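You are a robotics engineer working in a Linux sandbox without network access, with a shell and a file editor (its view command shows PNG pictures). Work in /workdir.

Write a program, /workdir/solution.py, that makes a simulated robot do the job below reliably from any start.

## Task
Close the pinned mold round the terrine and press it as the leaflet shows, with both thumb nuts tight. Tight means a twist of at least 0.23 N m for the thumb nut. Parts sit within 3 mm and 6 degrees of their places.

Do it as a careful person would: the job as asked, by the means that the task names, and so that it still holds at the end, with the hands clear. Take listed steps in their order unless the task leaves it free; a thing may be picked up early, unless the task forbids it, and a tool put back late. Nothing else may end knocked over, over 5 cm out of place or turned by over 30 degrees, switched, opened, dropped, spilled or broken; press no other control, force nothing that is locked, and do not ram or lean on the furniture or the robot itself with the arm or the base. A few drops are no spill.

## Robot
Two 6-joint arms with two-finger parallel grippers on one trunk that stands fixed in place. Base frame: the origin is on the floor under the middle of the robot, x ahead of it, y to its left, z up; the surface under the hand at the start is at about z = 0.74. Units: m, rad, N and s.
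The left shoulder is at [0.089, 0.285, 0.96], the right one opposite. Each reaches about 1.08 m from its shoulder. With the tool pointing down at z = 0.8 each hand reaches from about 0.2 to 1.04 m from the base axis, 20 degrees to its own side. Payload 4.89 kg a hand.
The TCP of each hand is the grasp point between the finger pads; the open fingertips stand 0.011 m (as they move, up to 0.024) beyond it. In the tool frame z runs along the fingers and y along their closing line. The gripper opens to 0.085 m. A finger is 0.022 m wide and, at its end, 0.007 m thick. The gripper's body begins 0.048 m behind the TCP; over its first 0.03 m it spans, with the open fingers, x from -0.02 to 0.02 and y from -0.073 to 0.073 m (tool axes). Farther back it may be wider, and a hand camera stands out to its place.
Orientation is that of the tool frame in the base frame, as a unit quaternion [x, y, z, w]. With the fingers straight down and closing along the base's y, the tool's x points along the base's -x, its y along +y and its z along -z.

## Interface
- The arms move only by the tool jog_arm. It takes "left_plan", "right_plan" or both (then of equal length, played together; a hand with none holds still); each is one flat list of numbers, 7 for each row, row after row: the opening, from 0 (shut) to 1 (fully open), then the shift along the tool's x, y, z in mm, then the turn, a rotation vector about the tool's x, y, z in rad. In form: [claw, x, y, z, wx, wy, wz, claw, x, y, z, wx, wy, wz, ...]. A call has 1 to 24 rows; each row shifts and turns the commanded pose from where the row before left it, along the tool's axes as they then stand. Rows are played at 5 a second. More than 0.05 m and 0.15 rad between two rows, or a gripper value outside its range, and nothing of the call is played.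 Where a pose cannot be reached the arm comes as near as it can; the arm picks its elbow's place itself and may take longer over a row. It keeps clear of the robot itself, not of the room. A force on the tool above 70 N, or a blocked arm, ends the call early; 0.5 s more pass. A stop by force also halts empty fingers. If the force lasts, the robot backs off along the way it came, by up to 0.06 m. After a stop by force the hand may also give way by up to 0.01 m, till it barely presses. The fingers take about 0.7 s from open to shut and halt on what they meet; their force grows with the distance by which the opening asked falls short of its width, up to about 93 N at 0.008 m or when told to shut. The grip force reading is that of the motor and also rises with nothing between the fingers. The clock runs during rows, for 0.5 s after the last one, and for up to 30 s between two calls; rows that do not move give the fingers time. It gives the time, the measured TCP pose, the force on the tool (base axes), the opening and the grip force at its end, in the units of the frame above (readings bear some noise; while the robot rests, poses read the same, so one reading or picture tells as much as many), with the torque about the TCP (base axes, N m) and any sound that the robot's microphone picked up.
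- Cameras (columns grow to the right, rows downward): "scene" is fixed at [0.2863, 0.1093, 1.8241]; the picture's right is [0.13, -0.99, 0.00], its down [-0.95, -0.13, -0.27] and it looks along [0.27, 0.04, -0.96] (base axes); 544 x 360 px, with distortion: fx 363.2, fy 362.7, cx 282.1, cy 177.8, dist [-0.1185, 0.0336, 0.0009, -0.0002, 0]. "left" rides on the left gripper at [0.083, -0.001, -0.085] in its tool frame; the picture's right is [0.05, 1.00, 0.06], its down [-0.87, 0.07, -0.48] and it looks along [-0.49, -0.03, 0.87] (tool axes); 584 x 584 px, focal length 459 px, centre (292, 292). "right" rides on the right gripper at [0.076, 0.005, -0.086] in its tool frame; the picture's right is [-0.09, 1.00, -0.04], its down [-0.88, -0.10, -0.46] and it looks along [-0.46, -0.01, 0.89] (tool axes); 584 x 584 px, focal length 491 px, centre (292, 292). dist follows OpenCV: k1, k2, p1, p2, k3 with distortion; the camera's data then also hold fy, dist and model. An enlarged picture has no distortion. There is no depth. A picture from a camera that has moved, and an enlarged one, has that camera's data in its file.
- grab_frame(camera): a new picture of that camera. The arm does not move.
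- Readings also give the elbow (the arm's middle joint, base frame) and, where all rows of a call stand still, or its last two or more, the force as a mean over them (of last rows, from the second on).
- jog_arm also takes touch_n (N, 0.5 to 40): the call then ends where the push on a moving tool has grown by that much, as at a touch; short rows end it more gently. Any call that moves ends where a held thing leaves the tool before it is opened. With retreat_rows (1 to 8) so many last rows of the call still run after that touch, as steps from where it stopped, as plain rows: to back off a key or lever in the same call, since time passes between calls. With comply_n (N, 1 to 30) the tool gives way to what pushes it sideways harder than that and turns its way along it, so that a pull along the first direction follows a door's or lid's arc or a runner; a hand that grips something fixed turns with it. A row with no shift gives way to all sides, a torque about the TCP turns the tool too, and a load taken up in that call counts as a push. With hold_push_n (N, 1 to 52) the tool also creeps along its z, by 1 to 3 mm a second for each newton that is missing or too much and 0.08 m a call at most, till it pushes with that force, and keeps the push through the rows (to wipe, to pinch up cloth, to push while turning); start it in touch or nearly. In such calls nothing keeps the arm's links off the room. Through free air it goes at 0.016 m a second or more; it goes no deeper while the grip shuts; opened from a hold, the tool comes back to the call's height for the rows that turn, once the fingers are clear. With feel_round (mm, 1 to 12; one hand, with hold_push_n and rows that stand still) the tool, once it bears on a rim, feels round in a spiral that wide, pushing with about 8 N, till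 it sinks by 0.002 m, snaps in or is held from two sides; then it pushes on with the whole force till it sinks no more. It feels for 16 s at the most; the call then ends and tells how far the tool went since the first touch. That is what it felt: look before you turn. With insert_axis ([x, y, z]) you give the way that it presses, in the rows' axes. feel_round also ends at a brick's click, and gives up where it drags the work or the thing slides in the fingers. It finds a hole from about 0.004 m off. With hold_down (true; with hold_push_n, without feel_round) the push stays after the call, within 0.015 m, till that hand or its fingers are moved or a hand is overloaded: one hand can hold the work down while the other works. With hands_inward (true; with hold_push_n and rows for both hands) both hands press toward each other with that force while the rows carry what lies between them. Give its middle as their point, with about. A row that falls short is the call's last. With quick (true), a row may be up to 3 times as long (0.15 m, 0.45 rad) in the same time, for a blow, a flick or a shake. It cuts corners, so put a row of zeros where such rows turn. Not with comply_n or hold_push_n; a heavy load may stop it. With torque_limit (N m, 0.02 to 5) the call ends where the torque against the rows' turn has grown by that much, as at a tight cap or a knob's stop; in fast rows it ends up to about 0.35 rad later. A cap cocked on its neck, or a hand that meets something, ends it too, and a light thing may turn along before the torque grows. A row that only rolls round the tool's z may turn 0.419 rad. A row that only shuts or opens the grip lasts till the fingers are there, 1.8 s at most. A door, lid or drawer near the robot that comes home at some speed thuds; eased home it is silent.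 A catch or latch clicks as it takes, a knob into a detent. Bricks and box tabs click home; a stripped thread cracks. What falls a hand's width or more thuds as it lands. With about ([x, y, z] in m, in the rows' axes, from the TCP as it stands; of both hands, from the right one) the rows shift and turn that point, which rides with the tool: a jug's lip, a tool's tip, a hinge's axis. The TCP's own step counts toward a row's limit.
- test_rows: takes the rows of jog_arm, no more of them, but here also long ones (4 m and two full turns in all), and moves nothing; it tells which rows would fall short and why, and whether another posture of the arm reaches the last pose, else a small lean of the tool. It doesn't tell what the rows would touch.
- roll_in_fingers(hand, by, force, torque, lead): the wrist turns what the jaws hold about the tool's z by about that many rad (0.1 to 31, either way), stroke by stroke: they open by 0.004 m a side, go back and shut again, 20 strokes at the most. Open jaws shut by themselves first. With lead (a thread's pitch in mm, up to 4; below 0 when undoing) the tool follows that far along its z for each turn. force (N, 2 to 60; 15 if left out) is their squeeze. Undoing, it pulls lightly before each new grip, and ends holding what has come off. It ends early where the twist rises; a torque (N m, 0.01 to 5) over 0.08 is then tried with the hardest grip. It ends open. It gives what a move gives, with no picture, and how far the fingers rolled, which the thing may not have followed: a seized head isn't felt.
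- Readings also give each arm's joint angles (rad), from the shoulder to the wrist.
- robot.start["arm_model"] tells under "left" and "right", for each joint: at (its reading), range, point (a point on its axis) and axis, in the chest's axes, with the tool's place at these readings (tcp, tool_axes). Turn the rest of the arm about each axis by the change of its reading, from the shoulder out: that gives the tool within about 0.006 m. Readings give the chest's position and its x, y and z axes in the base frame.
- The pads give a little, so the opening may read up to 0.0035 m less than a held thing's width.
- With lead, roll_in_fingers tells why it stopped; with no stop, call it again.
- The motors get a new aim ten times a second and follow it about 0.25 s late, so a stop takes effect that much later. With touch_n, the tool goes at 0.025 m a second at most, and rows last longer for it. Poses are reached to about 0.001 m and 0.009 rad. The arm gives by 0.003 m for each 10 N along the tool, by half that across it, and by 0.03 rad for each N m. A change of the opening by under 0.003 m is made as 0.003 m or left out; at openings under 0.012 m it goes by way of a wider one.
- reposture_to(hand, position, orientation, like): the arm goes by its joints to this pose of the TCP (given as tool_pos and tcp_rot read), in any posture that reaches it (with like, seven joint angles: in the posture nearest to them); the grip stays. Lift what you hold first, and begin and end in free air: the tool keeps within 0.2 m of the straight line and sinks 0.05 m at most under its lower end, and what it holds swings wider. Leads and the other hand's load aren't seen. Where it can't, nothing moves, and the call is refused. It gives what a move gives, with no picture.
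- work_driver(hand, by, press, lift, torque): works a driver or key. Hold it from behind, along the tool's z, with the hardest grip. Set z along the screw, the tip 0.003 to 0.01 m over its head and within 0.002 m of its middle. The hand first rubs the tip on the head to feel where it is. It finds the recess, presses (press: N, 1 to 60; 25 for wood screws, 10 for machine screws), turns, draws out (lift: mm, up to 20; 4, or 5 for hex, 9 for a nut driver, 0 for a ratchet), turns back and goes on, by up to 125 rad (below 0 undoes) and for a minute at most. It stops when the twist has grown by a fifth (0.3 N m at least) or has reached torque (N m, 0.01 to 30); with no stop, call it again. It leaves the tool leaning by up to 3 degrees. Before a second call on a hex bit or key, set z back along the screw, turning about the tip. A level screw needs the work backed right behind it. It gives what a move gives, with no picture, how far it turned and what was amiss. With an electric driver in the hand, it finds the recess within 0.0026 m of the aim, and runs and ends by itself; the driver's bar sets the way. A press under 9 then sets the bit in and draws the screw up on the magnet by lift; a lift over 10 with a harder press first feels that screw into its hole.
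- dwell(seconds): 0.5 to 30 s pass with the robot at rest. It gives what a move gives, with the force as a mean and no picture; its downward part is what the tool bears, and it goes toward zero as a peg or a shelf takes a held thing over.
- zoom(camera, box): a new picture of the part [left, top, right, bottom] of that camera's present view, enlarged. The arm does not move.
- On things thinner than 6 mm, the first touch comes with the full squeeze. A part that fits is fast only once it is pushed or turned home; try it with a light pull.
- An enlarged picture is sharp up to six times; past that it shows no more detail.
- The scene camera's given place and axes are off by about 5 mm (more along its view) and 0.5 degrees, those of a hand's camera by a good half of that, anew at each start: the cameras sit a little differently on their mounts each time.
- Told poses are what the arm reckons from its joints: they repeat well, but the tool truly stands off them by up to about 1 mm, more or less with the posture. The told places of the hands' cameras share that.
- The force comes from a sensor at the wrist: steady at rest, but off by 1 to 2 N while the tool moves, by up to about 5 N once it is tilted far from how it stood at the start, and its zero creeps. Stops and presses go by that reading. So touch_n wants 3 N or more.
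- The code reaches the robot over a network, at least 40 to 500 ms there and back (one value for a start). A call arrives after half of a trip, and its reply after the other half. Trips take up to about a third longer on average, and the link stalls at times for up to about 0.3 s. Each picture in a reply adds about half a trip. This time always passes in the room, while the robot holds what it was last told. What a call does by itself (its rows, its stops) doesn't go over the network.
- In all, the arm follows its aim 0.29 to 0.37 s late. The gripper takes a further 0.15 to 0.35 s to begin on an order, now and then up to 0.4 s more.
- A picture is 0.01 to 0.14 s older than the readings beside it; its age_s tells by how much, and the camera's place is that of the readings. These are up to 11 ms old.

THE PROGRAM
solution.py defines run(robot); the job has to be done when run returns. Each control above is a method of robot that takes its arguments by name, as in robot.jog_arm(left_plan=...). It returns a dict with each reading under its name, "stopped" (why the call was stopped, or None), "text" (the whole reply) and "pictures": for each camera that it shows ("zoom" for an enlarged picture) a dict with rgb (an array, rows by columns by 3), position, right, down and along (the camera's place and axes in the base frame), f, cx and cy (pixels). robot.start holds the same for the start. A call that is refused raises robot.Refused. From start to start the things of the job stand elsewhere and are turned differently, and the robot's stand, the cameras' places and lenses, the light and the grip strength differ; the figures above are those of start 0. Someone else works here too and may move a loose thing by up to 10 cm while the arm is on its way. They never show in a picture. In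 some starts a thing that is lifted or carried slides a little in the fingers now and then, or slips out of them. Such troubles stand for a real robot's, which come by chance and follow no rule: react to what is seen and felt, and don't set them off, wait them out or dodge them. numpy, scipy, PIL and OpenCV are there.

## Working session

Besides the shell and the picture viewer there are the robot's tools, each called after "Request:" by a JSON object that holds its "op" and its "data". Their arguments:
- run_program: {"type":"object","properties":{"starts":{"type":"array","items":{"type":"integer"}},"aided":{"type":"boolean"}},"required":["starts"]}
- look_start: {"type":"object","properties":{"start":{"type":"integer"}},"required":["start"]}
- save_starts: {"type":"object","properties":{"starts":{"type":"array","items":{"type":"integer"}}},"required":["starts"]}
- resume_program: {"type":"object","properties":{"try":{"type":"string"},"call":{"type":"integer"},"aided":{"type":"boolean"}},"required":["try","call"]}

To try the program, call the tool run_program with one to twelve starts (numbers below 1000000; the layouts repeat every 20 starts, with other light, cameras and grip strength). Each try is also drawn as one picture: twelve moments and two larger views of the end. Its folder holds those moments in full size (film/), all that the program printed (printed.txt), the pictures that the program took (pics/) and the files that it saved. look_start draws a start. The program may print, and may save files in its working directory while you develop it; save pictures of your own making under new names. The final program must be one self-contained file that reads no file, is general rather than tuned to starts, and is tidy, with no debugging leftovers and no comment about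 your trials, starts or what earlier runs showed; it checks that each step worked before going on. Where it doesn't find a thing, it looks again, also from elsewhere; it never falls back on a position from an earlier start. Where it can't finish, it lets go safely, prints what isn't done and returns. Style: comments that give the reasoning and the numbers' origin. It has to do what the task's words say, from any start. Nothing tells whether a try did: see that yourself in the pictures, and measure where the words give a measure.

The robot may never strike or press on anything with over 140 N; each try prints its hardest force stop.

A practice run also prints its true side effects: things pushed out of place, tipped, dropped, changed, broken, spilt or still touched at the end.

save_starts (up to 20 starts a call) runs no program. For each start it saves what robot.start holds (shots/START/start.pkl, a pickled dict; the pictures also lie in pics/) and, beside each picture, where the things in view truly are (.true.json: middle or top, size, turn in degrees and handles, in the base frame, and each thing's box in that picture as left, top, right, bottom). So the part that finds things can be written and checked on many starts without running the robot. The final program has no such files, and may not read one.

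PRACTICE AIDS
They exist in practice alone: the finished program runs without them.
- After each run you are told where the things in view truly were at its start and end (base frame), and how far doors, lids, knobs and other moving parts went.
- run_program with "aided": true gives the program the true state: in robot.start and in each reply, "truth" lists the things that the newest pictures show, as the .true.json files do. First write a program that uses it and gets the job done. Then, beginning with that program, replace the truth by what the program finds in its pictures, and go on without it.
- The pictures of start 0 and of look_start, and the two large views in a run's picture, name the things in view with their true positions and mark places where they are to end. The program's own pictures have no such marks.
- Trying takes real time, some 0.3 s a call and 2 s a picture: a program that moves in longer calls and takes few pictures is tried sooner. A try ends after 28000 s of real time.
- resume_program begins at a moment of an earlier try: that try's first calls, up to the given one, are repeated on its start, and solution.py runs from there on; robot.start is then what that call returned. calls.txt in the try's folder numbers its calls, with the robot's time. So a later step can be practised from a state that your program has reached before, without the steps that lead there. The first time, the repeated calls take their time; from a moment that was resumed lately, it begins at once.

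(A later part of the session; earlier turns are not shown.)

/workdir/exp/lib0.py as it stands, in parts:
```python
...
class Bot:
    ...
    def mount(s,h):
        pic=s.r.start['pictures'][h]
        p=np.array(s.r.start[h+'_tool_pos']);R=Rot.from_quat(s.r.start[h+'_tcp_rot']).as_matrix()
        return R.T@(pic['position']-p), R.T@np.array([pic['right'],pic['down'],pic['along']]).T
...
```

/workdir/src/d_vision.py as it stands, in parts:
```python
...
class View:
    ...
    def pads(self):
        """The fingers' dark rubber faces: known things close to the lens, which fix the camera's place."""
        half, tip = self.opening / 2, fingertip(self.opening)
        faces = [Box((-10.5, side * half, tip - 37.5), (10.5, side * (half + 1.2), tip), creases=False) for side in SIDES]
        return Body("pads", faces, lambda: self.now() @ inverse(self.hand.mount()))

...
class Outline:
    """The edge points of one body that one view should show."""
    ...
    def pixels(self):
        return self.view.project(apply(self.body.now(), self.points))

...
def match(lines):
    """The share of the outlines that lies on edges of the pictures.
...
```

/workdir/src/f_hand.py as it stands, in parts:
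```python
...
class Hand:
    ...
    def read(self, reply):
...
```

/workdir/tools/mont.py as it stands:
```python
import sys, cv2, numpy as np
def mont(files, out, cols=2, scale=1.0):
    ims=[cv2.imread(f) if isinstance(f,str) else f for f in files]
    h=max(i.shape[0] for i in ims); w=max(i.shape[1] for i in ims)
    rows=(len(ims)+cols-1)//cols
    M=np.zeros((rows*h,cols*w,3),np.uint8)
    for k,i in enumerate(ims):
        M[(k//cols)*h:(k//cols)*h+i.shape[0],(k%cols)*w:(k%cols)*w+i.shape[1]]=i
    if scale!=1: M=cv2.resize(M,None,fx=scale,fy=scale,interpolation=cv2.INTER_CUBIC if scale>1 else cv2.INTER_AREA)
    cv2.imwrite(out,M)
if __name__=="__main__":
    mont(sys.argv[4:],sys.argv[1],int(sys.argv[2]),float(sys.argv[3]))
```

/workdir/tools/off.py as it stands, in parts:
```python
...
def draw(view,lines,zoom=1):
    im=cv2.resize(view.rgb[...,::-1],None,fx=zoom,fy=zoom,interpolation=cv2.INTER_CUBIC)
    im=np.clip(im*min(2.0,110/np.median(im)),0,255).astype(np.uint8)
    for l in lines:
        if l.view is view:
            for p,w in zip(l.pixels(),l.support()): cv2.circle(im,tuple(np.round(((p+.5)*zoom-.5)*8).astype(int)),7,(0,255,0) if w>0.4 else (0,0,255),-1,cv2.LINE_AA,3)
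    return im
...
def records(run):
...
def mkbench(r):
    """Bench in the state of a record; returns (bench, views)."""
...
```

```bash
cd /workdir && cat src/g_bench.py
```

```text
# ---------------------------------------------------------------------------
# What stands on the table, and how the hands get about over it
# ---------------------------------------------------------------------------

# Large parts come first: a small one is not looked for on them, where their holes would pass for it.
STOCK = {"bar": 1, "plate": 1, "terrine": 1, "rack": 1, "long wall": 2, "short wall": 2, "pin": 4, "nut": 2, "spacer": 2}
# The patch of the table that the arms reach, as its middle and half its sides.
PATCH = (650, 0), (450, 660)
# Below this match an outline has only found the chance edges of other things.
FOUND = 0.4


class Bench:
    def __init__(self, robot):
        self.hands = [Hand(robot, "left"), Hand(robot, "right")]
        self.size, self.shapes, self.table = 1.0, make_shapes(1.0), 740.0
        self.base, self.loose, self.placed = None, [], []
        # Points on the things that are no parts of the press.
        self.clutter = np.zeros((0, 3))
        self.surveys = 0

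    def other(self, hand):
        return self.hands[hand is self.hands[0]]

    def bodies(self, but=None):
        return [body for body in [self.base, *self.loose, *self.placed] if body is not but]

    def obstacles(self, but=None):
        """Points on the upper edges of all that a hand must not touch."""
        edges = [apply(body.now(), body.edges(body.now()[:3, 3] + [0, 0, 5000], 3)[0]) for body in self.bodies(but)]
        return np.vstack([self.clutter, *edges])

    def aloft(self, hand, pose, extra=0):
        """The pose above, where the hand and its load clear the studs by 20 mm, drawn in as far as the arm needs."""
        hanging = pose[2, 3] - apply(pose @ hand.load.pose, hand.load.corners())[:, 2].min() if hand.load else 0
        rise = max(self.table + STUD_TOP * self.size + 20 + max(hanging, 30) + extra - pose[2, 3], 0)
        inward = unit(hand.shoulder[:2] - pose[:2, 3])
        return max((shift(*way * inward, rise) @ pose for way in range(0, 200, 5)), key=hand.reaches)

    def travel(self, hand, goal):
        """Up and across to above a goal, by a higher way if tall things stand near the low one."""

        def bumps(pose):
            return (hand.crowding(shift(z=-15) @ pose, hand.asked, self.clutter) > 0
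                    or hand.load and hand.load.at(shift(z=-15) @ pose @ hand.load.pose).lands_on(self.clutter, 15).any())

        for extra in (0, 50, 100, 150):
            route = [self.aloft(hand, pose, extra) for pose in (hand.pose, goal)]
            if not any(bumps(pose) for pose in hand.way(*route, 30, 0.3)):
                break
        hand.go(*route, *[self.aloft(hand, goal)] * (extra > 0))

    def lookout(self, hand):
        """Where a free hand watches from: on its own side, square to the mold, aimed so high that it sees over its fingers."""
        middle, square = apply(self.base.pose, [0, 0, 150]), yaw_of(self.base.pose) + np.pi / 2
        headings = sorted(hand.side * np.radians(np.arange(55, 130, 10)), key=lambda way: abs(wrap(way - square, np.pi)))
        return max((hand.aimed(middle, heading, 1.1, 470) for heading in headings), key=hand.reaches)

    def watch(self, hand):
        pose = self.lookout(hand)
        if norm(pose[:3, 3] - hand.pose[:3, 3]) > 30:
            hand.asked = FULL_OPENING
            self.travel(hand, pose)

    def sweep(self):
        """Pairs of pictures from 470 mm over the table, which overlap by half. The far ones lean out to take in tall things."""
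        # Each new survey looks from a little elsewhere.
        aside = (0, -40, 40)[self.surveys % 3]
        self.surveys += 1

        def station(hand, x, y):
            camera = shift(x + aside, hand.side * (y + aside), self.table + 470) @ turn(y=-0.25 * (x > 700))
            return camera @ hand.aimed(np.zeros(3), -hand.side * np.pi / 2, 0, 0)

        for hand in sorted(self.hands, key=lambda hand: -hand.side * hand.pose[1, 3]):
            hand.asked = FULL_OPENING
            self.travel(hand, station(hand, 400, 420))
        views = []
        for hand, (x, y), half in itertools.product(
                self.hands, ((600, 420), (790, 420), (790, 140), (600, 140), (400, 140), (400, 420)), (17, -17)):
            hand.go(station(hand, x + half, y - half))
            views.append(hand.look())
        return views

    def find_base(self, views):
        """On a coarse chart, since at first neither its size, the table's height nor the cameras' errors are known."""
        chart, options = Chart(views, *PATCH, 4), []
        for size in (self.size,) if self.base else (0.94, 1.0, 1.06):
            base = Body("base", make_shapes(size)["base"], None)
            for votes, pose in chart.candidates(Body("base", base.shapes[:2], None), self.table, 3):
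                place = Unknown(pose, [10, 10, 1, 0, 0, 0.1] if self.base else [10, 10, 10, 0, 0, 0.1, 0.03])
                lines = outlines(views, [base.at(place)])
                if lines:
                    fit(lines, [place], (8, 8, 6, 6, 4, 4, 3, 2))
                    score, grown = votes + match(lines), size * (1 + place.offset[6])
                    place.offset[6] = 0
                    options.append((score, grown, place()))
        return max(options, key=lambda option: option[0])[1:]

    def calibrate(self):
        """Fits the base, its size and both cameras' mounts to views from all round and to the finger pads."""
        middle, views, pads = apply(self.base.pose, [0, 0, 50]), [], []
        for hand in self.hands:
            self.watch(self.other(hand))
            for heading in (3.6, 0.5):
                pose = hand.aimed(middle, hand.side * heading, 0.4, 430)
                if hand.can_go(pose):
                    self.travel(hand, pose)
                    views.append(hand.look())
                    pads.append(Outline(views[-1], views[-1].pads(), []))
            views.append(self.other(hand).look(middle, 190))
            self.watch(hand)
        for view in views:
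            view.error = Unknown(np.eye(4), [0.3, 0.3, 0.3, 0.0006, 0.0006, 0.0006])
        base = Unknown(self.base.pose, [10, 10, 10, 0.001, 0.001, 0.1, 0.03])
        unknowns = [base] + [hand.mount for hand in self.hands] + [view.error for view in views]
        for reaches in ((8, 8, 6, 6, 4, 4), (3, 2, 1.5, 1)):
            lines = outlines(views, [self.base.at(base)])
            fit(lines, unknowns, reaches)
        fit(lines + pads, unknowns, (6, 4, 3, 2, 1.5, 1, 1, 0.8))
        if match(lines) < FOUND:
            self.base = None
            for hand in self.hands:
                hand.mount.offset[:] = 0
            raise Setback("the base of the press was not found")
        size, base.offset[6] = self.size * (1 + base.offset[6]), 0
        self.set_base(size, base())

    def set_base(self, size, pose):
        self.size, self.shapes, self.table = size, make_shapes(size), pose[2, 3]
        self.base = Body("base", self.shapes["base"], pose)

    def refine(self, part, views, play):
        """Moves a loose part's pose onto its pictures, by up to play mm, and gives its outlines."""
        # The terrine and the plate may rest on the edge of a board, and pins lean in their rack.
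        rise, tilt = {"terrine": (2.5, 0.05), "plate": (2.5, 0.05), "pin": (1.5, 0.02)}.get(part.kind, (1.5, 0.003))
        spin = 0.1 if SYMMETRY[part.kind] else 0
        pose = Unknown(part.pose, [play, play, rise, tilt, tilt, spin], shift(z=part.corners()[:, 2].max() / 2))
        scan(outlines(views, [part.at(pose)], self.bodies(part)), pose,
             {0: play, 1: play, 5: play / 100} if spin else {0: play, 1: play})
        lines = outlines(views, [part.at(pose)], self.bodies(part))
        fit(lines, [pose])
        part.pose = pose()
        return lines

    def find_parts(self, views):
        chart, known, self.loose = Chart(views, *PATCH, 1.4), self.loose, []
        for kind, count in STOCK.items():
            count -= sum(body.kind == kind for body in self.placed)
            model = Body(kind, self.shapes[kind], None)
            poses = [body.pose for body in known if body.kind == kind]
            if kind == "pin":
                poses += [rack.pose @ shift(self.size * x, 0, self.size * RACK_FLOOR)
                          for rack in self.loose if rack.kind == "rack" for x in RACK_HOLES]
            elif count:
                poses += [pose for board in (0, 8) for _, pose in chart.candidates(model, self.table + board, count + 2)]
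            parts = [model.at(pose) for pose in poses]
            scores = {part: match(self.refine(part, views, 2.5)) for part in parts}
            for part in sorted(parts, key=scores.get, reverse=True):
                if count and scores[part] > FOUND and self.has_room(part):
                    self.loose.append(part)
                    count -= 1

    def has_room(self, part):
        """Whether most of a part lies clear of the bodies found before it."""
        points = apply(part.pose, part.rims(4)[0])
        covered = np.any([body.hides(points, points + [0, 0, 1], 2) for body in self.bodies()], 0)
        return covered.mean() < 0.3

    def find_clutter(self, views):
        points = np.vstack([relief(first, second, self.table) for first, second in zip(views[::2], views[1::2])])
        # A true edge fills a 6 mm cell with points and goes on in the cells beside it; a false match stands alone.
        cells, counts = np.unique(np.round(points / 6), axis=0, return_counts=True)
        points = 6 * cells[counts >= 8]
        for body in self.bodies():
            points = points[~body.hides(points, points + [0, 0, 1000], 18)]
        self.clutter = points[KDTree(points).query_ball_point(points, 20, return_length=True) >= 6]

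    def survey(self):
        views, first = self.sweep(), self.base is None
        self.set_base(*self.find_base(views[::2]))
        if first:
            self.find_clutter(views)
            self.calibrate()
        self.find_parts(views[::2])
        self.find_clutter(views)

    def examine(self, hand, part, pose, plays):
        """Finds the base, and a part in the hand or on the base, in the same two pictures, so that errors cancel."""
        views = [hand.look(), self.other(hand).look(apply(self.base.pose, [0, 0, 85]), 180 * self.size)]
        hand.pose = views[0].tool
        # The other arm's readings are off by up to 1 mm against this one's.
        views[1].error = Unknown(np.eye(4), [1, 1, 1, 0.001, 0.001, 0.002])
        base = Unknown(self.base.pose, [2, 2, 1, 0.0005, 0.0005, 0.01])
        bodies = [self.base.at(base), part.at(lambda: (views[0].tool if hand.load else base()) @ pose())]
        others = [body for body in self.placed if body is not part] + [hand.body()]
        fit(outlines(views, bodies[:1], others + bodies[1:]), [base, views[1].error], (8, 6, 4, 3, 2, 1.5))
        unknowns, results = [base, pose, views[1].error], []
        starts = [unknown.offset for unknown in unknowns]
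        for ranges in plays:
            for unknown, start in zip(unknowns, starts):
                unknown.offset = start.copy()
            scan(outlines(views, bodies[1:], others + bodies[:1]), pose, ranges)
            lines = outlines(views, bodies, others)
            fit(lines, unknowns)
            results.append(([match([line for line in lines if line.body is body]) for body in bodies], base(), pose()))
        # A wider search has more chance edges to pick from, so it has to do clearly better.
        _, (matches, base_pose, part_pose) = max(enumerate(results), key=lambda item: item[1][0][1] - 0.03 * item[0])
        if matches[0] < 0.75 * FOUND:
            raise Setback("the base is not where it was")
        self.base.pose = base_pose
        if matches[1] < 0.75 * FOUND:
            raise Setback(f"the {part.kind} is not where it should be")
        return part_pose
```

```bash
cd /workdir && cat src/h_job.py
```

```text
# ---------------------------------------------------------------------------
# The job
# ---------------------------------------------------------------------------

ENDS = (np.eye(4), turn(z=np.pi))

# The leaflet's steps: each part with its seats in the base's frame.
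STEPS = [
    ("terrine", [shift(z=PAD_TOP)]),
    ("long wall", [end @ shift(0, HOLE_Y, PLATE_TOP) for end in ENDS]),
    ("short wall", [end @ shift(HOLE_X, 0, PLATE_TOP) for end in ENDS]),
    ("pin", [end @ shift(HOLE_X, side * HOLE_Y, PLATE_TOP + WALL_HEIGHT - PIN_SHAFT) for side in SIDES for end in ENDS]),
    ("plate", [shift(z=PAD_TOP + TERRINE_HEIGHT)]),
    ("bar", [shift(z=SHOULDER)]),
    ("spacer", [end @ shift(POST_X, 0, SHOULDER + BAR_HEIGHT) for end in ENDS]),
    ("nut", [end @ shift(POST_X, 0, SHOULDER + BAR_HEIGHT + SPACER_HEIGHT) for end in ENDS]),
]

# How far above its seat a part first meets what guides it.
ENTRY = {"terrine": 0, "long wall": PAD_TOP - PLATE_TOP, "short wall": WALL_HEIGHT + 3, "pin": PIN_SHAFT,
         "plate": PLATE_TOP + WALL_HEIGHT + PIN_HEAD - PAD_TOP - TERRINE_HEIGHT, "bar": STUD_TOP - SHOULDER,
         "spacer": STUD_TOP - SHOULDER - BAR_HEIGHT, "nut": STUD_TOP - SHOULDER - BAR_HEIGHT - SPACER_HEIGHT}

# A short wall has under 1 mm of play and no chamfer, so it goes in askew: rolled, one lower corner after the
# other passes between the long walls; pitched, its knuckles pass their ends. Rows: x, y, height, roll, pitch.
ASKEW = [(0, -1.5, 68, -0.08, 0), (0, -1.5, 62.5, -0.08, 0), (0, 1.3, 61.5, -0.08, 0), (0, 1.3, 57.5, -0.08, 0),
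         (0, 0, 52, 0, 0), (-0.7, 0, 38, 0, 0.06), (-0.7, 0, 27, 0, 0.06), (0.3, 0, 18, 0, 0)]

# Where a part can be held: the point between the pads, how far the fingers may reach below it, the
# part's width there, the room that the open fingers leave, and the headings of the pads' faces.
ALONG, ACROSS, ANY_WAY = (0, np.pi), (-np.pi / 2, np.pi / 2), np.radians(np.arange(0, 360, 30))
HOLDS = {
    "terrine": [((0, 0, 25), 19, 58, 24, ALONG)],
    "long wall": [((x, 0, 58.5), 3.3, 3.6, 12, ALONG) for x in (0, -25, 25)],
    "short wall": [((6, 33 * side, 54), 8, 16, 10, ALONG) for side in SIDES]
    + [((-9.3, 11 * side, 58.5), 3.3, 3.6, 12, ACROSS) for side in SIDES],
    "pin": [((0, 0, 78), 9, 13.8, 10, ANY_WAY)],
    "plate": [((0, 0, 28), 10, 16, 14, ALONG)],
    "bar": [((x, 0, 7), 5, 24, 14, ALONG) for x in (0, -25, 25, -50, 50)],
    "spacer": [((0, 0, 7), 5, 22, 12, ANY_WAY)],
    "nut": [((0, 0, 11.5), 6, 32, 12, ANY_WAY[::2])],
}
LEANS = np.radians([0, -10, 10, -20, 20, -32, 32])

# The studs' pitch, and how far a nut is turned on before the fingers first let go of it.
PITCH, FIRST_TURN = 2.0, 4.0
# Half as much again as the 0.23 N m that count as tight.
TORQUE = 0.35


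class Grip:
    """One way to hold a part: the tool's pose in the part's frame, and the openings that go with it."""

    def __init__(self, size, hold, heading, lean):
        point, below, width, room, _ = hold
        self.width = size * width
        self.opening = min(self.width + room, FULL_OPENING)
        # A leaning finger, 22 mm wide, reaches deepest with a corner.
        beyond = (size * below - 11 * abs(np.sin(lean))) / np.cos(lean)
        self.pinch = shift(z=fingertip(self.width) - beyond)
        self.tool = shift(*size * np.array(point)) @ turn(z=heading) @ DOWN @ turn(y=lean) @ inverse(self.pinch)
        self.cost = 3 * abs(lean) + abs(point[0]) / 50


class Transfer:
    """One part's way, in one hand and one grip, to its goal in the base's frame."""

    def __init__(self, bench, hand, part, grip, goal):
        self.bench, self.hand, self.part, self.grip, self.goal = bench, hand, part, grip, goal

    def confirm(self, views, play):
        """Looks at the part once more, since someone may have moved it."""
        views.append(self.hand.look())
        lines = self.bench.refine(self.part, views, play)
        if match([line for line in lines if line.view is views[-1]]) < FOUND:
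            raise Setback(f"the {self.part.kind} is not where it was")

    def take(self):
        bench, hand, part, grip = self.bench, self.hand, self.part, self.grip
        bench.watch(bench.other(hand))
        hand.asked, views = FULL_OPENING, []
        bench.travel(hand, part.pose @ grip.tool)
        self.confirm(views, 8)
        # The second look is from where the fingertips are 15 mm over the part.
        height = apply(part.pose, part.corners())[:, 2].max() + 15 + fingertip(0) - (part.pose @ grip.tool)[2, 3]
        hand.asked = grip.opening
        hand.approach(shift(z=height) @ part.pose @ grip.tool)
        self.confirm(views, 2)
        hand.approach(shift(z=height - 10) @ part.pose @ grip.tool, part.pose @ grip.tool)
        # The terrine is squeezed just enough to carry it; all else is rigid and gets the full grip.
        hand.open_to(grip.width - 3.5 if part.kind == "terrine" else 0)
        if abs(hand.opening - grip.width) > min(4.5, grip.width / 2):
            raise Setback(f"the fingers did not close on the {part.kind}")
        hand.load = part.at(inverse(hand.pose) @ part.pose)
        # Slowly and straight at first, which draws a pin out of its rack.
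        hand.go(shift(z=60) @ hand.pose, step=12)

    def over_goal(self, x=0, y=0, height=0, roll=0, pitch=0):
        return self.bench.base.pose @ self.goal @ shift(x, y, height) @ turn(roll, pitch) @ inverse(self.hand.load.pose)

    def held_off(self):
        return offset_from(self.goal, self.part, inverse(self.bench.base.pose) @ self.hand.pose @ self.hand.load.pose)

    def measure(self):
        """Finds how the part sits in the fingers: between flat pads it can slide two ways and swivel."""
        load = self.hand.load
        spin = 0.2 if load.kind == "nut" else 0.02
        pose = Unknown(load.pose, [3, 0.5, 3, 0.02, 0.08, spin], inverse(load.pose) @ self.grip.pinch)
        load.pose = self.bench.examine(self.hand, load, pose, [{0: play, 2: play, 4: play / 50} for play in (2, 8)])

    def line_up(self, height):
        """Brings the part to a height over its goal, until a look finds that it has not slid on the way."""
        for _ in range(4):
            self.hand.approach(self.over_goal(height=height + 6), self.over_goal(height=height))
            self.measure()
            if self.held_off()[0] < 1.5:
                break

    def lower(self, x, y):
        """Lowers the part, a little aside of the measured line, until it rests on something."""
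        hand, kind, size = self.hand, self.part.kind, self.bench.size
        entry = size * ENTRY[kind]
        if kind == "terrine":
            # Half the 7 N that would dent it.
            return hand.feel(self.over_goal(height=-3), step=1, force=3.5)
        way = [self.over_goal(x, y, entry - 4)]
        if kind == "short wall":
            way = [self.over_goal(x + row[0], y + row[1], size * row[2], *row[3:]) for row in ASKEW]
        if not hand.feel(*way, step=1.5, force=5) and kind != "nut":
            hand.feel(self.over_goal(x, y, -5), step=3, force=6 if kind == "plate" else 10)

    def start_thread(self):
        """Turns the nut on under a light push, and tells by a pull whether the thread has taken it."""
        hand, stud = self.hand, self.bench.base.pose @ self.goal
        poses = [stud @ turn(z=-angle) @ inverse(stud) @ hand.pose for angle in np.arange(0.14, FIRST_TURN, 0.14)]
        hand.play(hand.rows(poses, 48, 0.148), hold_push_n=5, insert_axis=[float(way) for way in -hand.pose[2, :3]])
        pressed = hand.pose
        # The arm gives 0.3 mm a newton: 1.5 mm take the push off, and as much again makes a pull of 5 N.
        hand.go(shift(z=1.5) @ pressed)
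        taken = hand.feel(shift(z=8) @ pressed, step=0.5, force=4)
        if taken:
            hand.go(shift(z=1.5) @ pressed)
        return taken

    def put_in(self):
        hand, kind = self.hand, self.part.kind
        self.bench.travel(hand, self.over_goal())
        self.measure()
        height = self.bench.size * ENTRY[kind] + 5
        for x, y in ((0, 0), (0, 0), (0, 0.8), (0, -0.8), (0.8, 0), (-0.8, 0), (0, 1.5), (0, -1.5), (1.5, 0), (-1.5, 0)):
            self.line_up(height)
            self.lower(x, y)
            # The lowest ledge that a part can catch on is 3.5 mm over its seat; for a pin it is 6 mm.
            if self.start_thread() if kind == "nut" else self.held_off()[1] < (3.5 if kind == "pin" else 2):
                return
            hand.go(shift(z=height - self.held_off()[1]) @ hand.pose, step=8)
        raise Setback(f"the {kind} does not go in")

    def let_go(self):
        self.hand.load = None
        self.hand.open_to(max(self.grip.width, self.hand.opening) + 7)
        self.hand.go(self.bench.aloft(self.hand, shift(z=25) @ self.hand.pose), step=20)

    def put_back(self):
        """Leaves the hand empty and clear, with the part where it came from if the fingers still have it."""
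        if self.hand.load:
            pose = self.part.pose @ inverse(self.hand.load.pose)
            self.bench.travel(self.hand, pose)
            self.hand.feel(shift(z=60) @ pose, shift(z=-5) @ pose, step=3, force=4)
        self.let_go()

    def carry_out(self):
        bench, part = self.bench, self.part
        try:
            self.take()
            self.put_in()
        except Setback:
            self.put_back()
            raise
        part.pose = self.hand.pose @ self.hand.load.pose
        seat = inverse(bench.base.pose) @ part.pose
        self.let_go()
        seat = bench.examine(self.hand, part, Unknown(seat, [1.5, 1.5, 1, 0.02, 0.02, 0.02]), [{0: 2, 1: 2}])
        part.pose = bench.base.pose @ seat
        if offset_from(self.goal, part, seat)[0] > 3:
            raise Setback(f"the {part.kind} did not stay in its place")
        bench.loose.remove(part)
        bench.placed.append(part.at(lambda: bench.base.pose @ seat))


def offset_from(goal, part, pose):
    """How far a part's corners lie beside their places in the goal, and how high over it its foot is."""
    off, corners = inverse(goal) @ pose, part.corners()
    if SYMMETRY[part.kind] not in (1, 2):
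        off = off @ turn(z=-yaw_of(off))
    return norm((apply(off, corners) - corners)[:, :2]).max(), off[2, 3]


def choose(bench, kind, seat):
    """The cheapest part, hand, grip and turn of the seat: upright, on the hand's own side and clear of all else."""
    turns, options = SYMMETRY[kind] or 12, []
    goals = [seat @ turn(z=2 * np.pi * index / turns) for index in range(turns)]
    points = {part: bench.obstacles(part) for part in bench.loose if part.kind == kind}
    for part, hand, hold, lean in itertools.product(points, bench.hands, HOLDS[kind], LEANS):
        for grip in (Grip(bench.size, hold, heading, lean) for heading in hold[-1]):
            options.append((grip.cost + max(-hand.side * part.pose[1, 3], 0) / 60, part, hand, grip))
    watchers = {hand: unit(bench.lookout(bench.other(hand))[:2, 3] - bench.base.pose[:2, 3]) for hand in bench.hands}
    lowest, best = BLOCKED, None
    for cost, part, hand, grip in sorted(options, key=lambda option: option[0]):
        take = part.pose @ grip.tool
        if cost > lowest or not (hand.reaches(take) and hand.reaches(shift(z=60) @ take)):
            continue
        cost += hand.crowding(take, grip.opening, points[part])
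        for goal in goals:
            put = bench.base.pose @ goal @ grip.tool
            # The two cameras tell most, and the fingers hide least, with some 120 degrees between their views.
            total = cost + 0.5 * abs(put[:2, 0] @ watchers[hand] + 0.45) + 0.05 * abs(hand.winding(put) - hand.winding(take))
            room_to_turn = kind != "nut" or hand.winding(put) > FIRST_TURN - 2.7
            if total < lowest and room_to_turn and hand.reaches(put) and hand.reaches(shift(z=150) @ put):
                total += hand.crowding(put, grip.width + 7, points[part])
                if total < lowest:
                    lowest, best = total, Transfer(bench, hand, part, grip, goal)
    if best is None:
        raise Setback(f"no {kind} was found that a hand can get at")
    return best


def fit_part(bench, kind, seat):
    choose(bench, kind, seat).carry_out()


def tighten(bench, kind, seat):
    """Runs a started nut down its stud, centring the hand anew between calls, since the base may creep."""
    nut = min((body for body in bench.placed if body.kind == kind),
              key=lambda body: norm((body.now() - bench.base.pose @ seat)[:2, 3]))
    # How its lobes stand is not known once it has been rolled, so it is looked for as a round thing.
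    nut.shapes = [Tube(0, 0, shape.girth, shape.bottom, shape.top, shape.bores) for shape in nut.shapes]
    hand, grip = bench.hands[int(nut.now()[1, 3] < 0)], Grip(bench.size, HOLDS[kind][0], 0, 0)
    height = (inverse(bench.base.pose @ seat) @ nut.now())[2, 3]

    def around():
        return shift(*apply(bench.base.pose @ seat, [0, 0, height])) @ grip.tool

    def measured():
        pose = Unknown(seat @ shift(z=height), [0.5, 0.5, 3])
        return bench.examine(hand, nut, pose, [{2: 2}, {2: 16}])[2, 3] - seat[2, 3]

    bench.watch(bench.other(hand))
    hand.asked = grip.opening
    bench.travel(hand, shift(z=50) @ around())
    height = measured()
    try:
        # The stud has about 50 rad of thread, and a call rolls about 16.
        for _ in range(7):
            hand.approach(around())
            before = hand.pose[2, 3]
            hand.read(hand.robot.roll_in_fingers(hand=hand.name, by=31, force=20, torque=TORQUE, lead=PITCH))
            tight = "rose to the torque" in hand.stopped
            height -= before - hand.pose[2, 3]
            hand.open_to(grip.opening)
            height = measured()
            if tight and height < 2.5:
                return
        raise Setback("a thumb nut does not come tight")
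    finally:
        hand.go(shift(z=60) @ hand.pose, step=20)


def run(robot):
    bench = Bench(robot)
    jobs = [(fit_part, kind, seat) for kind, seats in STEPS for seat in seats]
    jobs += [(tighten, kind, seat) for _, kind, seat in jobs if kind == "nut"]
    setbacks, unsure = 0, True
    while jobs and setbacks < 5:
        work, kind, seat = jobs[0]
        try:
            if unsure:
                bench.survey()
            work(bench, kind, shift(*(bench.size - 1) * seat[:3, 3]) @ seat)
        except (Setback, robot.Refused) as trouble:
            print(f"Setback: {trouble}")
            setbacks, unsure = setbacks + 1, True
        else:
            setbacks, unsure = 0, False
            del jobs[0]
    if jobs:
        print("Not done:", ", ".join(f"{'tighten' if work is tighten else 'fit'} {kind}" for work, kind, _ in jobs))
    else:
        print("The mold is closed and pressed, and both thumb nuts are tight.")
```

```bash
cd /workdir && cat exp/dev.py tools/off.py tools/lg.sh tools/s1.py tools/s2.py tools/s4.py; ls runs
```

```text
# ======================= DEV OVERLAY (never in the final file) =======================
import pickle, time, traceback
np.set_printoptions(precision=2, suppress=True, linewidth=200)
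KINDS = {'terrine press base': 'base', 'pork terrine': 'terrine', 'long mold wall': 'long wall', 'short mold wall': 'short wall',
         'mold pin': 'pin', 'pressing plate': 'plate', 'press bar': 'bar', 'press spacer': 'spacer', 'thumb nut': 'nut'}
DEV = dict(n=0, t=0, truth=None, log=open('log.txt', 'w'), lines=[], pics=[], goal=np.eye(4), r=None)
def log(*a):
    print(f"[{DEV['t']:6.1f} #{DEV['n']}]", *a, file=DEV['log'], flush=True)
def p6(T):
    return f"{T[:3, 3].round(1)} {(rotvec(T) * 1000).round(0)}"
class Spy:
    def __init__(s, robot): s._r = robot; s.start = robot.start; s.Refused = robot.Refused
    def __getattr__(s, name):
        def call(**kw):
            try: r = getattr(s._r, name)(**kw)
            except s.Refused as e:
                log('REFUSED', name, e); raise
            DEV['n'] += 1; DEV['t'] = r.get('t', DEV['t'])
            if 'left_wrist_force' in r: DEV['r'] = r
            if r.get('truth'): DEV['truth'] = r['truth']
            if name == 'zoom':
                DEV['pic'] = dict(n=DEV['n'], pic=dict(r['pictures']['zoom'], rgb=None), truth=r.get('truth'))
            if r.get('stopped') and 'as much as was asked' not in r['stopped']: log('  STOP', name, r['stopped'])
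            extra = [l for l in r['text'].split('\n') if not l.startswith(('t:', 'left_', 'right_', 'chest', 'left joints', 'right joints')) and l != 'every row is in reach' and l != r.get('stopped')]
            if extra and name != 'zoom': log('  TEXT', name, ' | '.join(extra)[:400])
            return r
        return call
def wrapm(cls, name, after=None, before=None):
    f = getattr(cls, name)
    def g(self, *a, **k):
        b = before(self, *a, **k) if before else None
        t0 = time.process_time(); r = None
        try:
            r = f(self, *a, **k)
            return r
        finally:
            DEV['cpu'] = time.process_time() - t0
            try:
                if after: after(self, r, b, *a, **k)
            except Exception: log('DEVERR', traceback.format_exc()[-300:])
    setattr(cls, name, g)
wrapm(Setback, '__init__', lambda s, r, b, *a: log('SETBACK', *a))
def drawv(view, lines):
    im = np.clip(view.rgb[..., ::-1] * min(1.6, 120 / np.median(view.rgb)), 0, 255).astype(np.uint8).copy()
    for l in lines:
        if l.view is view:
            for p, w in zip(l.pixels(), l.support()):
                cv2.circle(im, tuple(int(q) for q in np.round(p * 8)), 6, (0, 255, 0) if w > 0.4 else (0, 0, 255), -1, cv2.LINE_AA, 3)
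    return im
_fit = fit
def fit(lines, *a, **k):
    DEV['lines'] = lines
    return _fit(lines, *a, **k)
_match = match
def match(lines):
    m = _match(lines); DEV.setdefault('m', []).append(round(m, 2)); return m
def vrec(v): return dict(v.rec, h=v.hand.name, opening=v.opening, told=v.hand.told_mount, mount=v.hand.mount(), error=v.error())
def record(**k):
    with open('rec.pkl', 'ab') as f: pickle.dump(k, f)
def _vi(s, r, b, pic, hand): s.rec = DEV['pic']; s.rgb = np.ascontiguousarray(pic['rgb'], np.uint8)
wrapm(View, '__init__', _vi)
wrapm(Bench, '__init__', lambda s, *a: DEV.update(job=s))
def snap(tag, views=None, **more):
    draw = views is None
    views = views or list(dict.fromkeys(l.view for l in DEV['lines'])); J = DEV['job']
    record(tag=tag, n=DEV['n'], views=[vrec(v) for v in views], size=J.size, table=J.table, base=J.base.pose if J.base else None,
           bodies=[(b.kind, b.now()) for b in dict.fromkeys(l.body for l in DEV['lines'])], mounts=[h.mount() for h in J.hands], told=[h.told_mount for h in J.hands],
           placed=[(b.kind, b.now()) for b in J.placed], loose=[(b.kind, b.now()) for b in J.loose], **more)
    if views and draw:
        cv2.imwrite(f"o{DEV['n']:03d}_{tag.replace(' ', '')}.jpg", np.hstack([cv2.resize(drawv(v, DEV['lines']), (584, 584)) for v in views[:6]]))
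def matches():
    return ' '.join(f"{l.body.kind[:2]}{len(l.points)}:{_match([l]):.2f}" for l in DEV['lines'])
def force(h): return np.array(DEV['r'][h.name + '_wrist_force']).round(1)
def _moved(self, r, b, *poses, **k):
    e = poses[-1].copy(); d = self.pose @ inverse(e); d[:3, 3] = self.pose[:3, 3] - e[:3, 3]
    log('   ', 'feel' if 'force' in k else 'go', self.name[0], self.pose[:3, 3].round(0), 'err', p6(d), 'F', force(self), 'w', round(self.opening, 1), 'TOUCH' if r else '')
wrapm(Hand, 'go', _moved); wrapm(Hand, 'feel', _moved)
wrapm(Hand, 'open_to', lambda s, r, b, w: log('    open_to', round(w, 1), '->', round(s.opening, 1), 'F', force(s)))
def _cal(s, r, b, *a):
    log('CAL size', round(s.size, 4), 'base', p6(s.base.pose), [h.mount.offset[:3] for h in s.hands], matches()); snap('cal')
wrapm(Bench, 'calibrate', _cal)
wrapm(Bench, 'sweep', lambda s, r, b: DEV.update(sweep=r))
def _sv(s, r, b):
    log('SURVEY', len(s.loose), 'loose', len(s.clutter), 'clutter', 'cpu', round(DEV['cpu']), ' '.join(f'{p.kind[:5]}{p.pose[:3, 3].round(0) - [0, 0, round(s.table)]}' for p in s.loose)); snap('survey', DEV.pop('sweep'), clutter=s.clutter)
wrapm(Bench, 'survey', _sv)
def _co(s):
    DEV['goal'] = s.goal
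    log('CHOOSE', s.part.kind, s.part.pose[:3, 3].round(0), s.hand.name, 'lean', round(180 - np.degrees(tilt_of(s.grip.tool))), 'at', s.grip.tool[:3, 3].round(0), 'goal', s.goal[:3, 3].round(0))
wrapm(Transfer, 'take', None, _co)
def _ref(s, r, b, *a, **k):
    part = s.part
    log('  confirm', part.kind, p6(inverse(b) @ part.pose), 'z', round(part.pose[2, 3] - s.bench.table, 1), matches()); snap('r' + part.kind, before=b)
wrapm(Transfer, 'confirm', _ref, lambda s, *a, **k: s.part.pose.copy())
def _exa(s, r, b, hand, part, pose, *a):
    r = pose() if r is None else r
    d = pose.after @ inverse(b[1]) @ r @ inverse(pose.after)
    log('  measure' if hand.load else '  INSPECT', part.kind, 'dbase', p6(inverse(b[0]) @ s.base.pose), 'dpart', p6(d),
        'OFF', p6(inverse(s.base.pose @ DEV['goal']) @ (hand.pose if hand.load else s.base.pose) @ r), matches(), DEV['m'][1::2])
    snap(('m' if hand.load else 'i') + part.kind, before=b, after=r, pivot=inverse(pose.after), spread=pose.spread, goal=DEV['goal'])
def _exb(s, hand, part, pose, *a):
    DEV['m'] = []; return s.base.pose.copy(), pose()
wrapm(Bench, 'examine', _exa, _exb)
wrapm(Transfer, 'lower', lambda s, r, b, *a: log('   lowered', a, np.array(s.held_off())))
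wrapm(Transfer, 'start_thread', lambda s, r, b, *a: log('   THREAD', r, np.array(s.held_off())))
_tighten = tighten
def tighten(bench, kind, seat):
    DEV['goal'] = seat; log('TIGHTEN'); return _tighten(bench, kind, seat)
_run = run
def run(robot):
    try: _run(Spy(robot))
    except Exception:
        log(traceback.format_exc()); print(traceback.format_exc()[-400:])
    print('time', DEV['t'], 'calls', DEV['n'])
import sys, pickle, glob, time, os
for f in sorted(glob.glob('/workdir/src/*.py')): exec(compile(open(f).read(),f,'exec'))
sys.path.insert(0,'/workdir/tools')
from mont import mont
np.set_printoptions(precision=2,suppress=True,linewidth=200)
class FakeHand:
    def __init__(s,start,h):
        T=shift(*1000*np.array(start[h+'_tool_pos'])); T[:3,:3]=Rotation.from_quat(start[h+'_tcp_rot']).as_matrix()
        s.told_mount=inverse(T)@camera_pose(start['pictures'][h]); s.mount=Unknown(s.told_mount,[3,3,7,.006,.006,.006]); s.opening=85.1; s.name=h
def draw(view,lines,zoom=1):
    im=cv2.resize(view.rgb[...,::-1],None,fx=zoom,fy=zoom,interpolation=cv2.INTER_CUBIC)
    im=np.clip(im*min(2.0,110/np.median(im)),0,255).astype(np.uint8)
    for l in lines:
        if l.view is view:
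            for p,w in zip(l.pixels(),l.support()): cv2.circle(im,tuple(np.round(((p+.5)*zoom-.5)*8).astype(int)),7,(0,255,0) if w>0.4 else (0,0,255),-1,cv2.LINE_AA,3)
    return im
import json, types
def records(run):
    d=f'/workdir/runs/{run}'; files={}
    for j in sorted(glob.glob(d+'/pics/*_zoom.json')):
        m=json.load(open(j)); files[(tuple(m['position']),m['f'],m['age_s'])]=j[:-4]+'png'
    out=[]
    with open(d+'/rec.pkl','rb') as f:
        while True:
            try: r=pickle.load(f)
            except EOFError: break
            for v in r['views']: p=v['pic']; v['file']=files.get((tuple(float(x) for x in p['position']),p['f'],p['age_s']))
            r['run']=run; out.append(r)
    return out
def mkview(v,hand=None):
    H=hand or types.SimpleNamespace(told_mount=v['told'],mount=Unknown(v['mount'],[3,3,7,.006,.006,.006]),name=v['h'])
    H.opening=v['opening']
    V=View(dict(v['pic'],rgb=cv2.imread(v['file'])[...,::-1]),H); V.error=Unknown(v['error'],0); V.truth=v['truth']; V.rgb=cv2.imread(v['file'])[...,::-1]
    return V

class FakeRobot:
    Refused=KeyError
    def __init__(s): s.start=pickle.load(open('/workdir/shots/0/start.pkl','rb'))
def mkbench(r):
    """Bench in the state of a record; returns (bench, views)."""
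    B=Bench(FakeRobot()); H={h.name:h for h in B.hands}
    for v in r['views']:
        h=H[v['h']]; h.told_mount=v['told']; h.mount=Unknown(v['mount'],[3,3,7,.006,.006,.006])
    views=[mkview(v,H[v['h']]) for v in r['views']]
    if r.get('base') is not None:
        B.set_base(r['size'],r['base']); B.table=r['table']
        B.loose=[Body(k,B.shapes[k],p) for k,p in r['loose']]; B.placed=[Body(k,B.shapes[k],p) for k,p in r['placed']]
    if 'clutter' in r: B.clutter=r['clutter']
    return B,views
#!/bin/bash
# lg.sh run from to [grep-v pattern]
awk -v a=$2 -v b=$3 '{n=$0; sub(/^[^#]*#/,"",n); sub(/\].*/,"",n); if (n+0>=a && n+0<=b) print}' /workdir/runs/$1/log.txt | sed -e 's/; the commanded pose.*//' -e 's/stopped in //' -e 's/the force on the tool changed by as much as was asked/touch/' -e 's/  */ /g' -e 's/\[ /[/g' -e 's/\. / /g' -e 's/\.\]/]/g' -e 's/^\[[0-9.]* /[/' | grep -Ev "${4:-XXXX}"
exec(open('/workdir/tools/off.py').read())
KINDS = {'terrine press base': 'base', 'pork terrine': 'terrine', 'long mold wall': 'long wall', 'short mold wall': 'short wall','mold pin': 'pin', 'pressing plate': 'plate', 'press bar': 'bar', 'press spacer': 'spacer', 'thumb nut': 'nut'}
def load(run):
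    r=records(run)[0]; H={}
    for v in r['views']:
        if v['h'] not in H: H[v['h']]=types.SimpleNamespace(told_mount=v['told'],mount=Unknown(v['told'],[3,3,7,.006,.006,.006]),name=v['h'])
    return r,H,[mkview(v,H[v['h']]) for v in r['views']]
def err(r,kind,pose):
    ts=[t for t in r['truth'] if KINDS.get(t['name'])==kind]
    if not ts: return 999,0
    t=min(ts,key=lambda t:norm(1000*np.array(t['centre'][:2])-pose[:2,3]))
    return round(norm(1000*np.array(t['centre'][:2])-pose[:2,3])), round(np.degrees(wrap(yaw_of(pose)-np.radians(t['yaw']+30*(kind=='nut')),2*np.pi/(SYMMETRY[kind] or 1000))))
if __name__=='__main__':
  for run in sys.argv[1:]:
    r,H,views=load(run); b=[t for t in r['truth'] if 'base' in t['name']][0]
    print(run,'size',round(b['size'][0]/.29,3),'table',1000*b['centre'][2]-500*b['size'][2])
    t0=time.time()
    ch=Chart(views[::2],(650,0),(450,660),4)
    cs=[(*c,s) for s in (.94,1,1.06) for c in ch.candidates(Body('base',make_shapes(s)['base'][:2],None),740,2)]
    print([(round(c[0],2),err(r,'base',c[1]),c[2]) for c in cs],round(time.time()-t0,1))
    c=max(cs,key=lambda c:c[0]); B=Body('base',make_shapes(c[2])['base'],c[1])
    base = Unknown(B.pose, [10, 10, 10, 0.001, 0.001, 0.1, 0.03]); un=[base]+[h.mount for h in H.values()]
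    for reaches in ((8, 8, 6, 6, 4, 4), (3, 2, 1.5, 1)):
        lines = outlines(views[::2], [B.at(base)]); fit(lines, un, reaches)
    pads = [Outline(view, view.pads(), []) for view in views[::6]]
    fit(lines + pads, un, (6, 4, 3, 2, 1.5, 1, 1, 0.8))
    size=c[2]*(1+base.offset[6]); table=base()[2,3]
    print('  fit',round(match(lines),2),round(size,3),round(table,1),err(r,'base',base()),round(time.time()-t0,1))
    ch=Chart(views[::2],(650,0),(450,660),1.4); S=make_shapes(size)
    for k in ('bar','plate','terrine','rack','long wall','short wall','nut','spacer'):
        cs=ch.candidates(Body(k,S[k],None),table,6)
        print('  ',k,' '.join(f'{c[0]:.2f}{err(r,k,c[1])}' for c in cs),round(time.time()-t0,1))
__name__='x'
exec(open('/workdir/tools/s1.py').read())
def calib(views,H):
    ch=Chart(views[::2],(650,0),(450,660),4)
    cs=[(*c,s) for s in (.94,1,1.06) for c in ch.candidates(Body('base',make_shapes(s)['base'][:2],None),740,1)]
    c=max(cs,key=lambda c:c[0]); B=Body('base',make_shapes(c[2])['base'],c[1])
    base = Unknown(B.pose, [10, 10, 10, 0.001, 0.001, 0.1, 0.03]); un=[base]+[h.mount for h in H.values()]
    for reaches in ((8, 8, 6, 6, 4, 4), (3, 2, 1.5, 1)):
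        lines = outlines(views[::2], [B.at(base)]); fit(lines, un, reaches)
    pads = [Outline(view, view.pads(), []) for view in views[::6]]
    fit(lines + pads, un, (6, 4, 3, 2, 1.5, 1, 1, 0.8))
    return c[2]*(1+base.offset[6]), base()[2,3]
if sys.argv[0].endswith('s2.py'):
  for run in sys.argv[1:]:
    r,H,views=load(run); size,table=calib(views,H); print(run); t0=time.time()
    ch=Chart(views[::2],(650,0),(450,660),1.4); S=make_shapes(size)
    for k in os.environ.get('K','terrine').split(','):
        B=Body(k,S[k],None); out=[]
        for v,pose in ch.candidates(B,table,5):
            tilt = {"terrine": 0.05, "plate": 0.05, "pin": 0.02}.get(k, 0.003)
            U=Unknown(pose,[3,3,1.5,tilt,tilt,.05*(SYMMETRY[k]>0)])
            lines=outlines(views[::2],[B.at(U)]); fit(lines,[U])
            top=max(s.high[2] for s in S[k]); P=B.rims(5)[0]; P=P[P[:,2]>top-5]; P[:,:2]*=.75
            c=np.median(np.vstack([vw.colours(apply(U(),P)) for vw in views[::2]]),0)
            out.append(f'{v:.2f}/{match(lines):.2f}{"*" if err(r,k,U())[0]<5 else " "}{c.astype(int)}'.replace('[ ','['))
        print('  ',k[:5],' '.join(out),round(time.time()-t0,1))
exec(open('/workdir/tools/s2.py').read())
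for run in sys.argv[1:]:
    r=records(run)[0]; B,views=mkbench(r); t0=time.time()
    size,pose=B.find_base(views[::2]); print(run,round(size,3),pose[2,3].round(1),err(r,'base',pose),round(time.time()-t0,1))
    size,table=calib(views,{h.name:h for h in B.hands}); pose[2,3]=table; B.set_base(size,pose); B.set_base(*B.find_base(views[::2]))
    B.find_parts(views[::2]); B.find_clutter(views); print('  ',len(B.loose),len(B.clutter),round(time.time()-t0,1),' '.join(f'{p.kind[:5]}{err(r,p.kind,p.pose)[0]},z{p.pose[2,3]-table:.0f},{match(outlines(views[::2],[p],B.bodies(p))):.2f}' for p in B.loose))
    out=[]
    for kind,seats in STEPS:
        for seat in seats:
            seat=shift(*(B.size-1)*seat[:3,3])@seat; t0=time.time()
            try: T=choose(B,kind,seat)
            except Setback as e: print('   ',e); continue
            pts=B.obstacles(T.part)
            out.append(f'{kind[:5]} {T.hand.name[0]}{180-np.degrees(tilt_of(T.grip.tool)):.0f} c{T.hand.crowding(T.part.pose@T.grip.tool,T.grip.opening,pts)}/{T.hand.crowding(B.base.pose@T.goal@T.grip.tool,T.grip.width+7,pts)} {time.time()-t0:.0f}s')
            B.loose.remove(T.part); B.placed.append(T.part.at(B.base.pose@T.goal))
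    print('  ',' | '.join(out))
002_start0
003_start9
004_start9
005_start9
006_start9
007_start20
007_start21
007_start22
007_start23
008_start24
008_start25
008_start26
008_start27
008_start28
008_start29
008_start30
008_start31
009_start32
009_start33
009_start34
009_start35
009_start36
009_start37
009_start38
009_start39
010_start0
010_start9
011_start1
011_start3
011_start4
011_start9
012_start3
013_start20
013_start22
013_start25
013_start26
013_start27
013_start28
014_start20
014_start25
014_start26
014_start27
```

```bash
cd /workdir && cat > tools/p1.py <<'EOF'
exec(open('/workdir/tools/off.py').read())
ims=[]
for run in ['014_start25','014_start20']:
    r=[x for x in records(run) if x['tag']=='cal'][0]
    B,views=mkbench(r)
    print(run,[(v.hand.name,v.focal,v.opening) for v in views])
    for h in ('left','right'):
        v=[v for v in views if v.hand.name==h][0]
        l=Outline(v,v.pads(),[])
        px=l.pixels(); print(h,px.min(0),px.max(0),match([l]), v.hand.told_mount[:3,3], v.hand.mount()[:3,3])
        im=draw(v,[l],3)
        y0=int(px[:,1].min()-25)*3
        ims.append(im[y0:y0+480])
cv2.imwrite('v/a.png',np.vstack(ims))
EOF
python3 tools/p1.py
```

```text
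014_start25 [('left', 466.9, 85.1), ('left', 466.9, 85.1), ('right', 794.7, 85.1), ('right', 457.2, 85.1), ('right', 457.2, 85.1), ('left', 792.7, 85.1)]
left [ 17.32 361.55] [529.93 578.32] 0.6637024105482756 [ 75.02   4.   -84.8 ] [ 73.38   1.7  -85.48]
right [ 36.18 573.81] [ 46.47 577.58] 0.01073982208245333 [ 85.5   3.  -87.4] [ 81.31   5.24 -87.75]
014_start20 [('left', 568.7, 85.2), ('left', 568.7, 85.2), ('right', 793.4, 85.2), ('right', 529.8, 85.2), ('right', 529.8, 85.2), ('left', 792.7, 85.2)]
left [  5.18 397.13] [548.74 579.6 ] 0.5989419787825652 [ 73.    5.6 -82.1] [ 73.74   5.63 -83.93]
right [545.78 538.96] [576.94 575.07] 0.4113623651877646 [ 79.5   -2.08 -82.5 ] [ 79.94  -2.99 -85.8 ]
```

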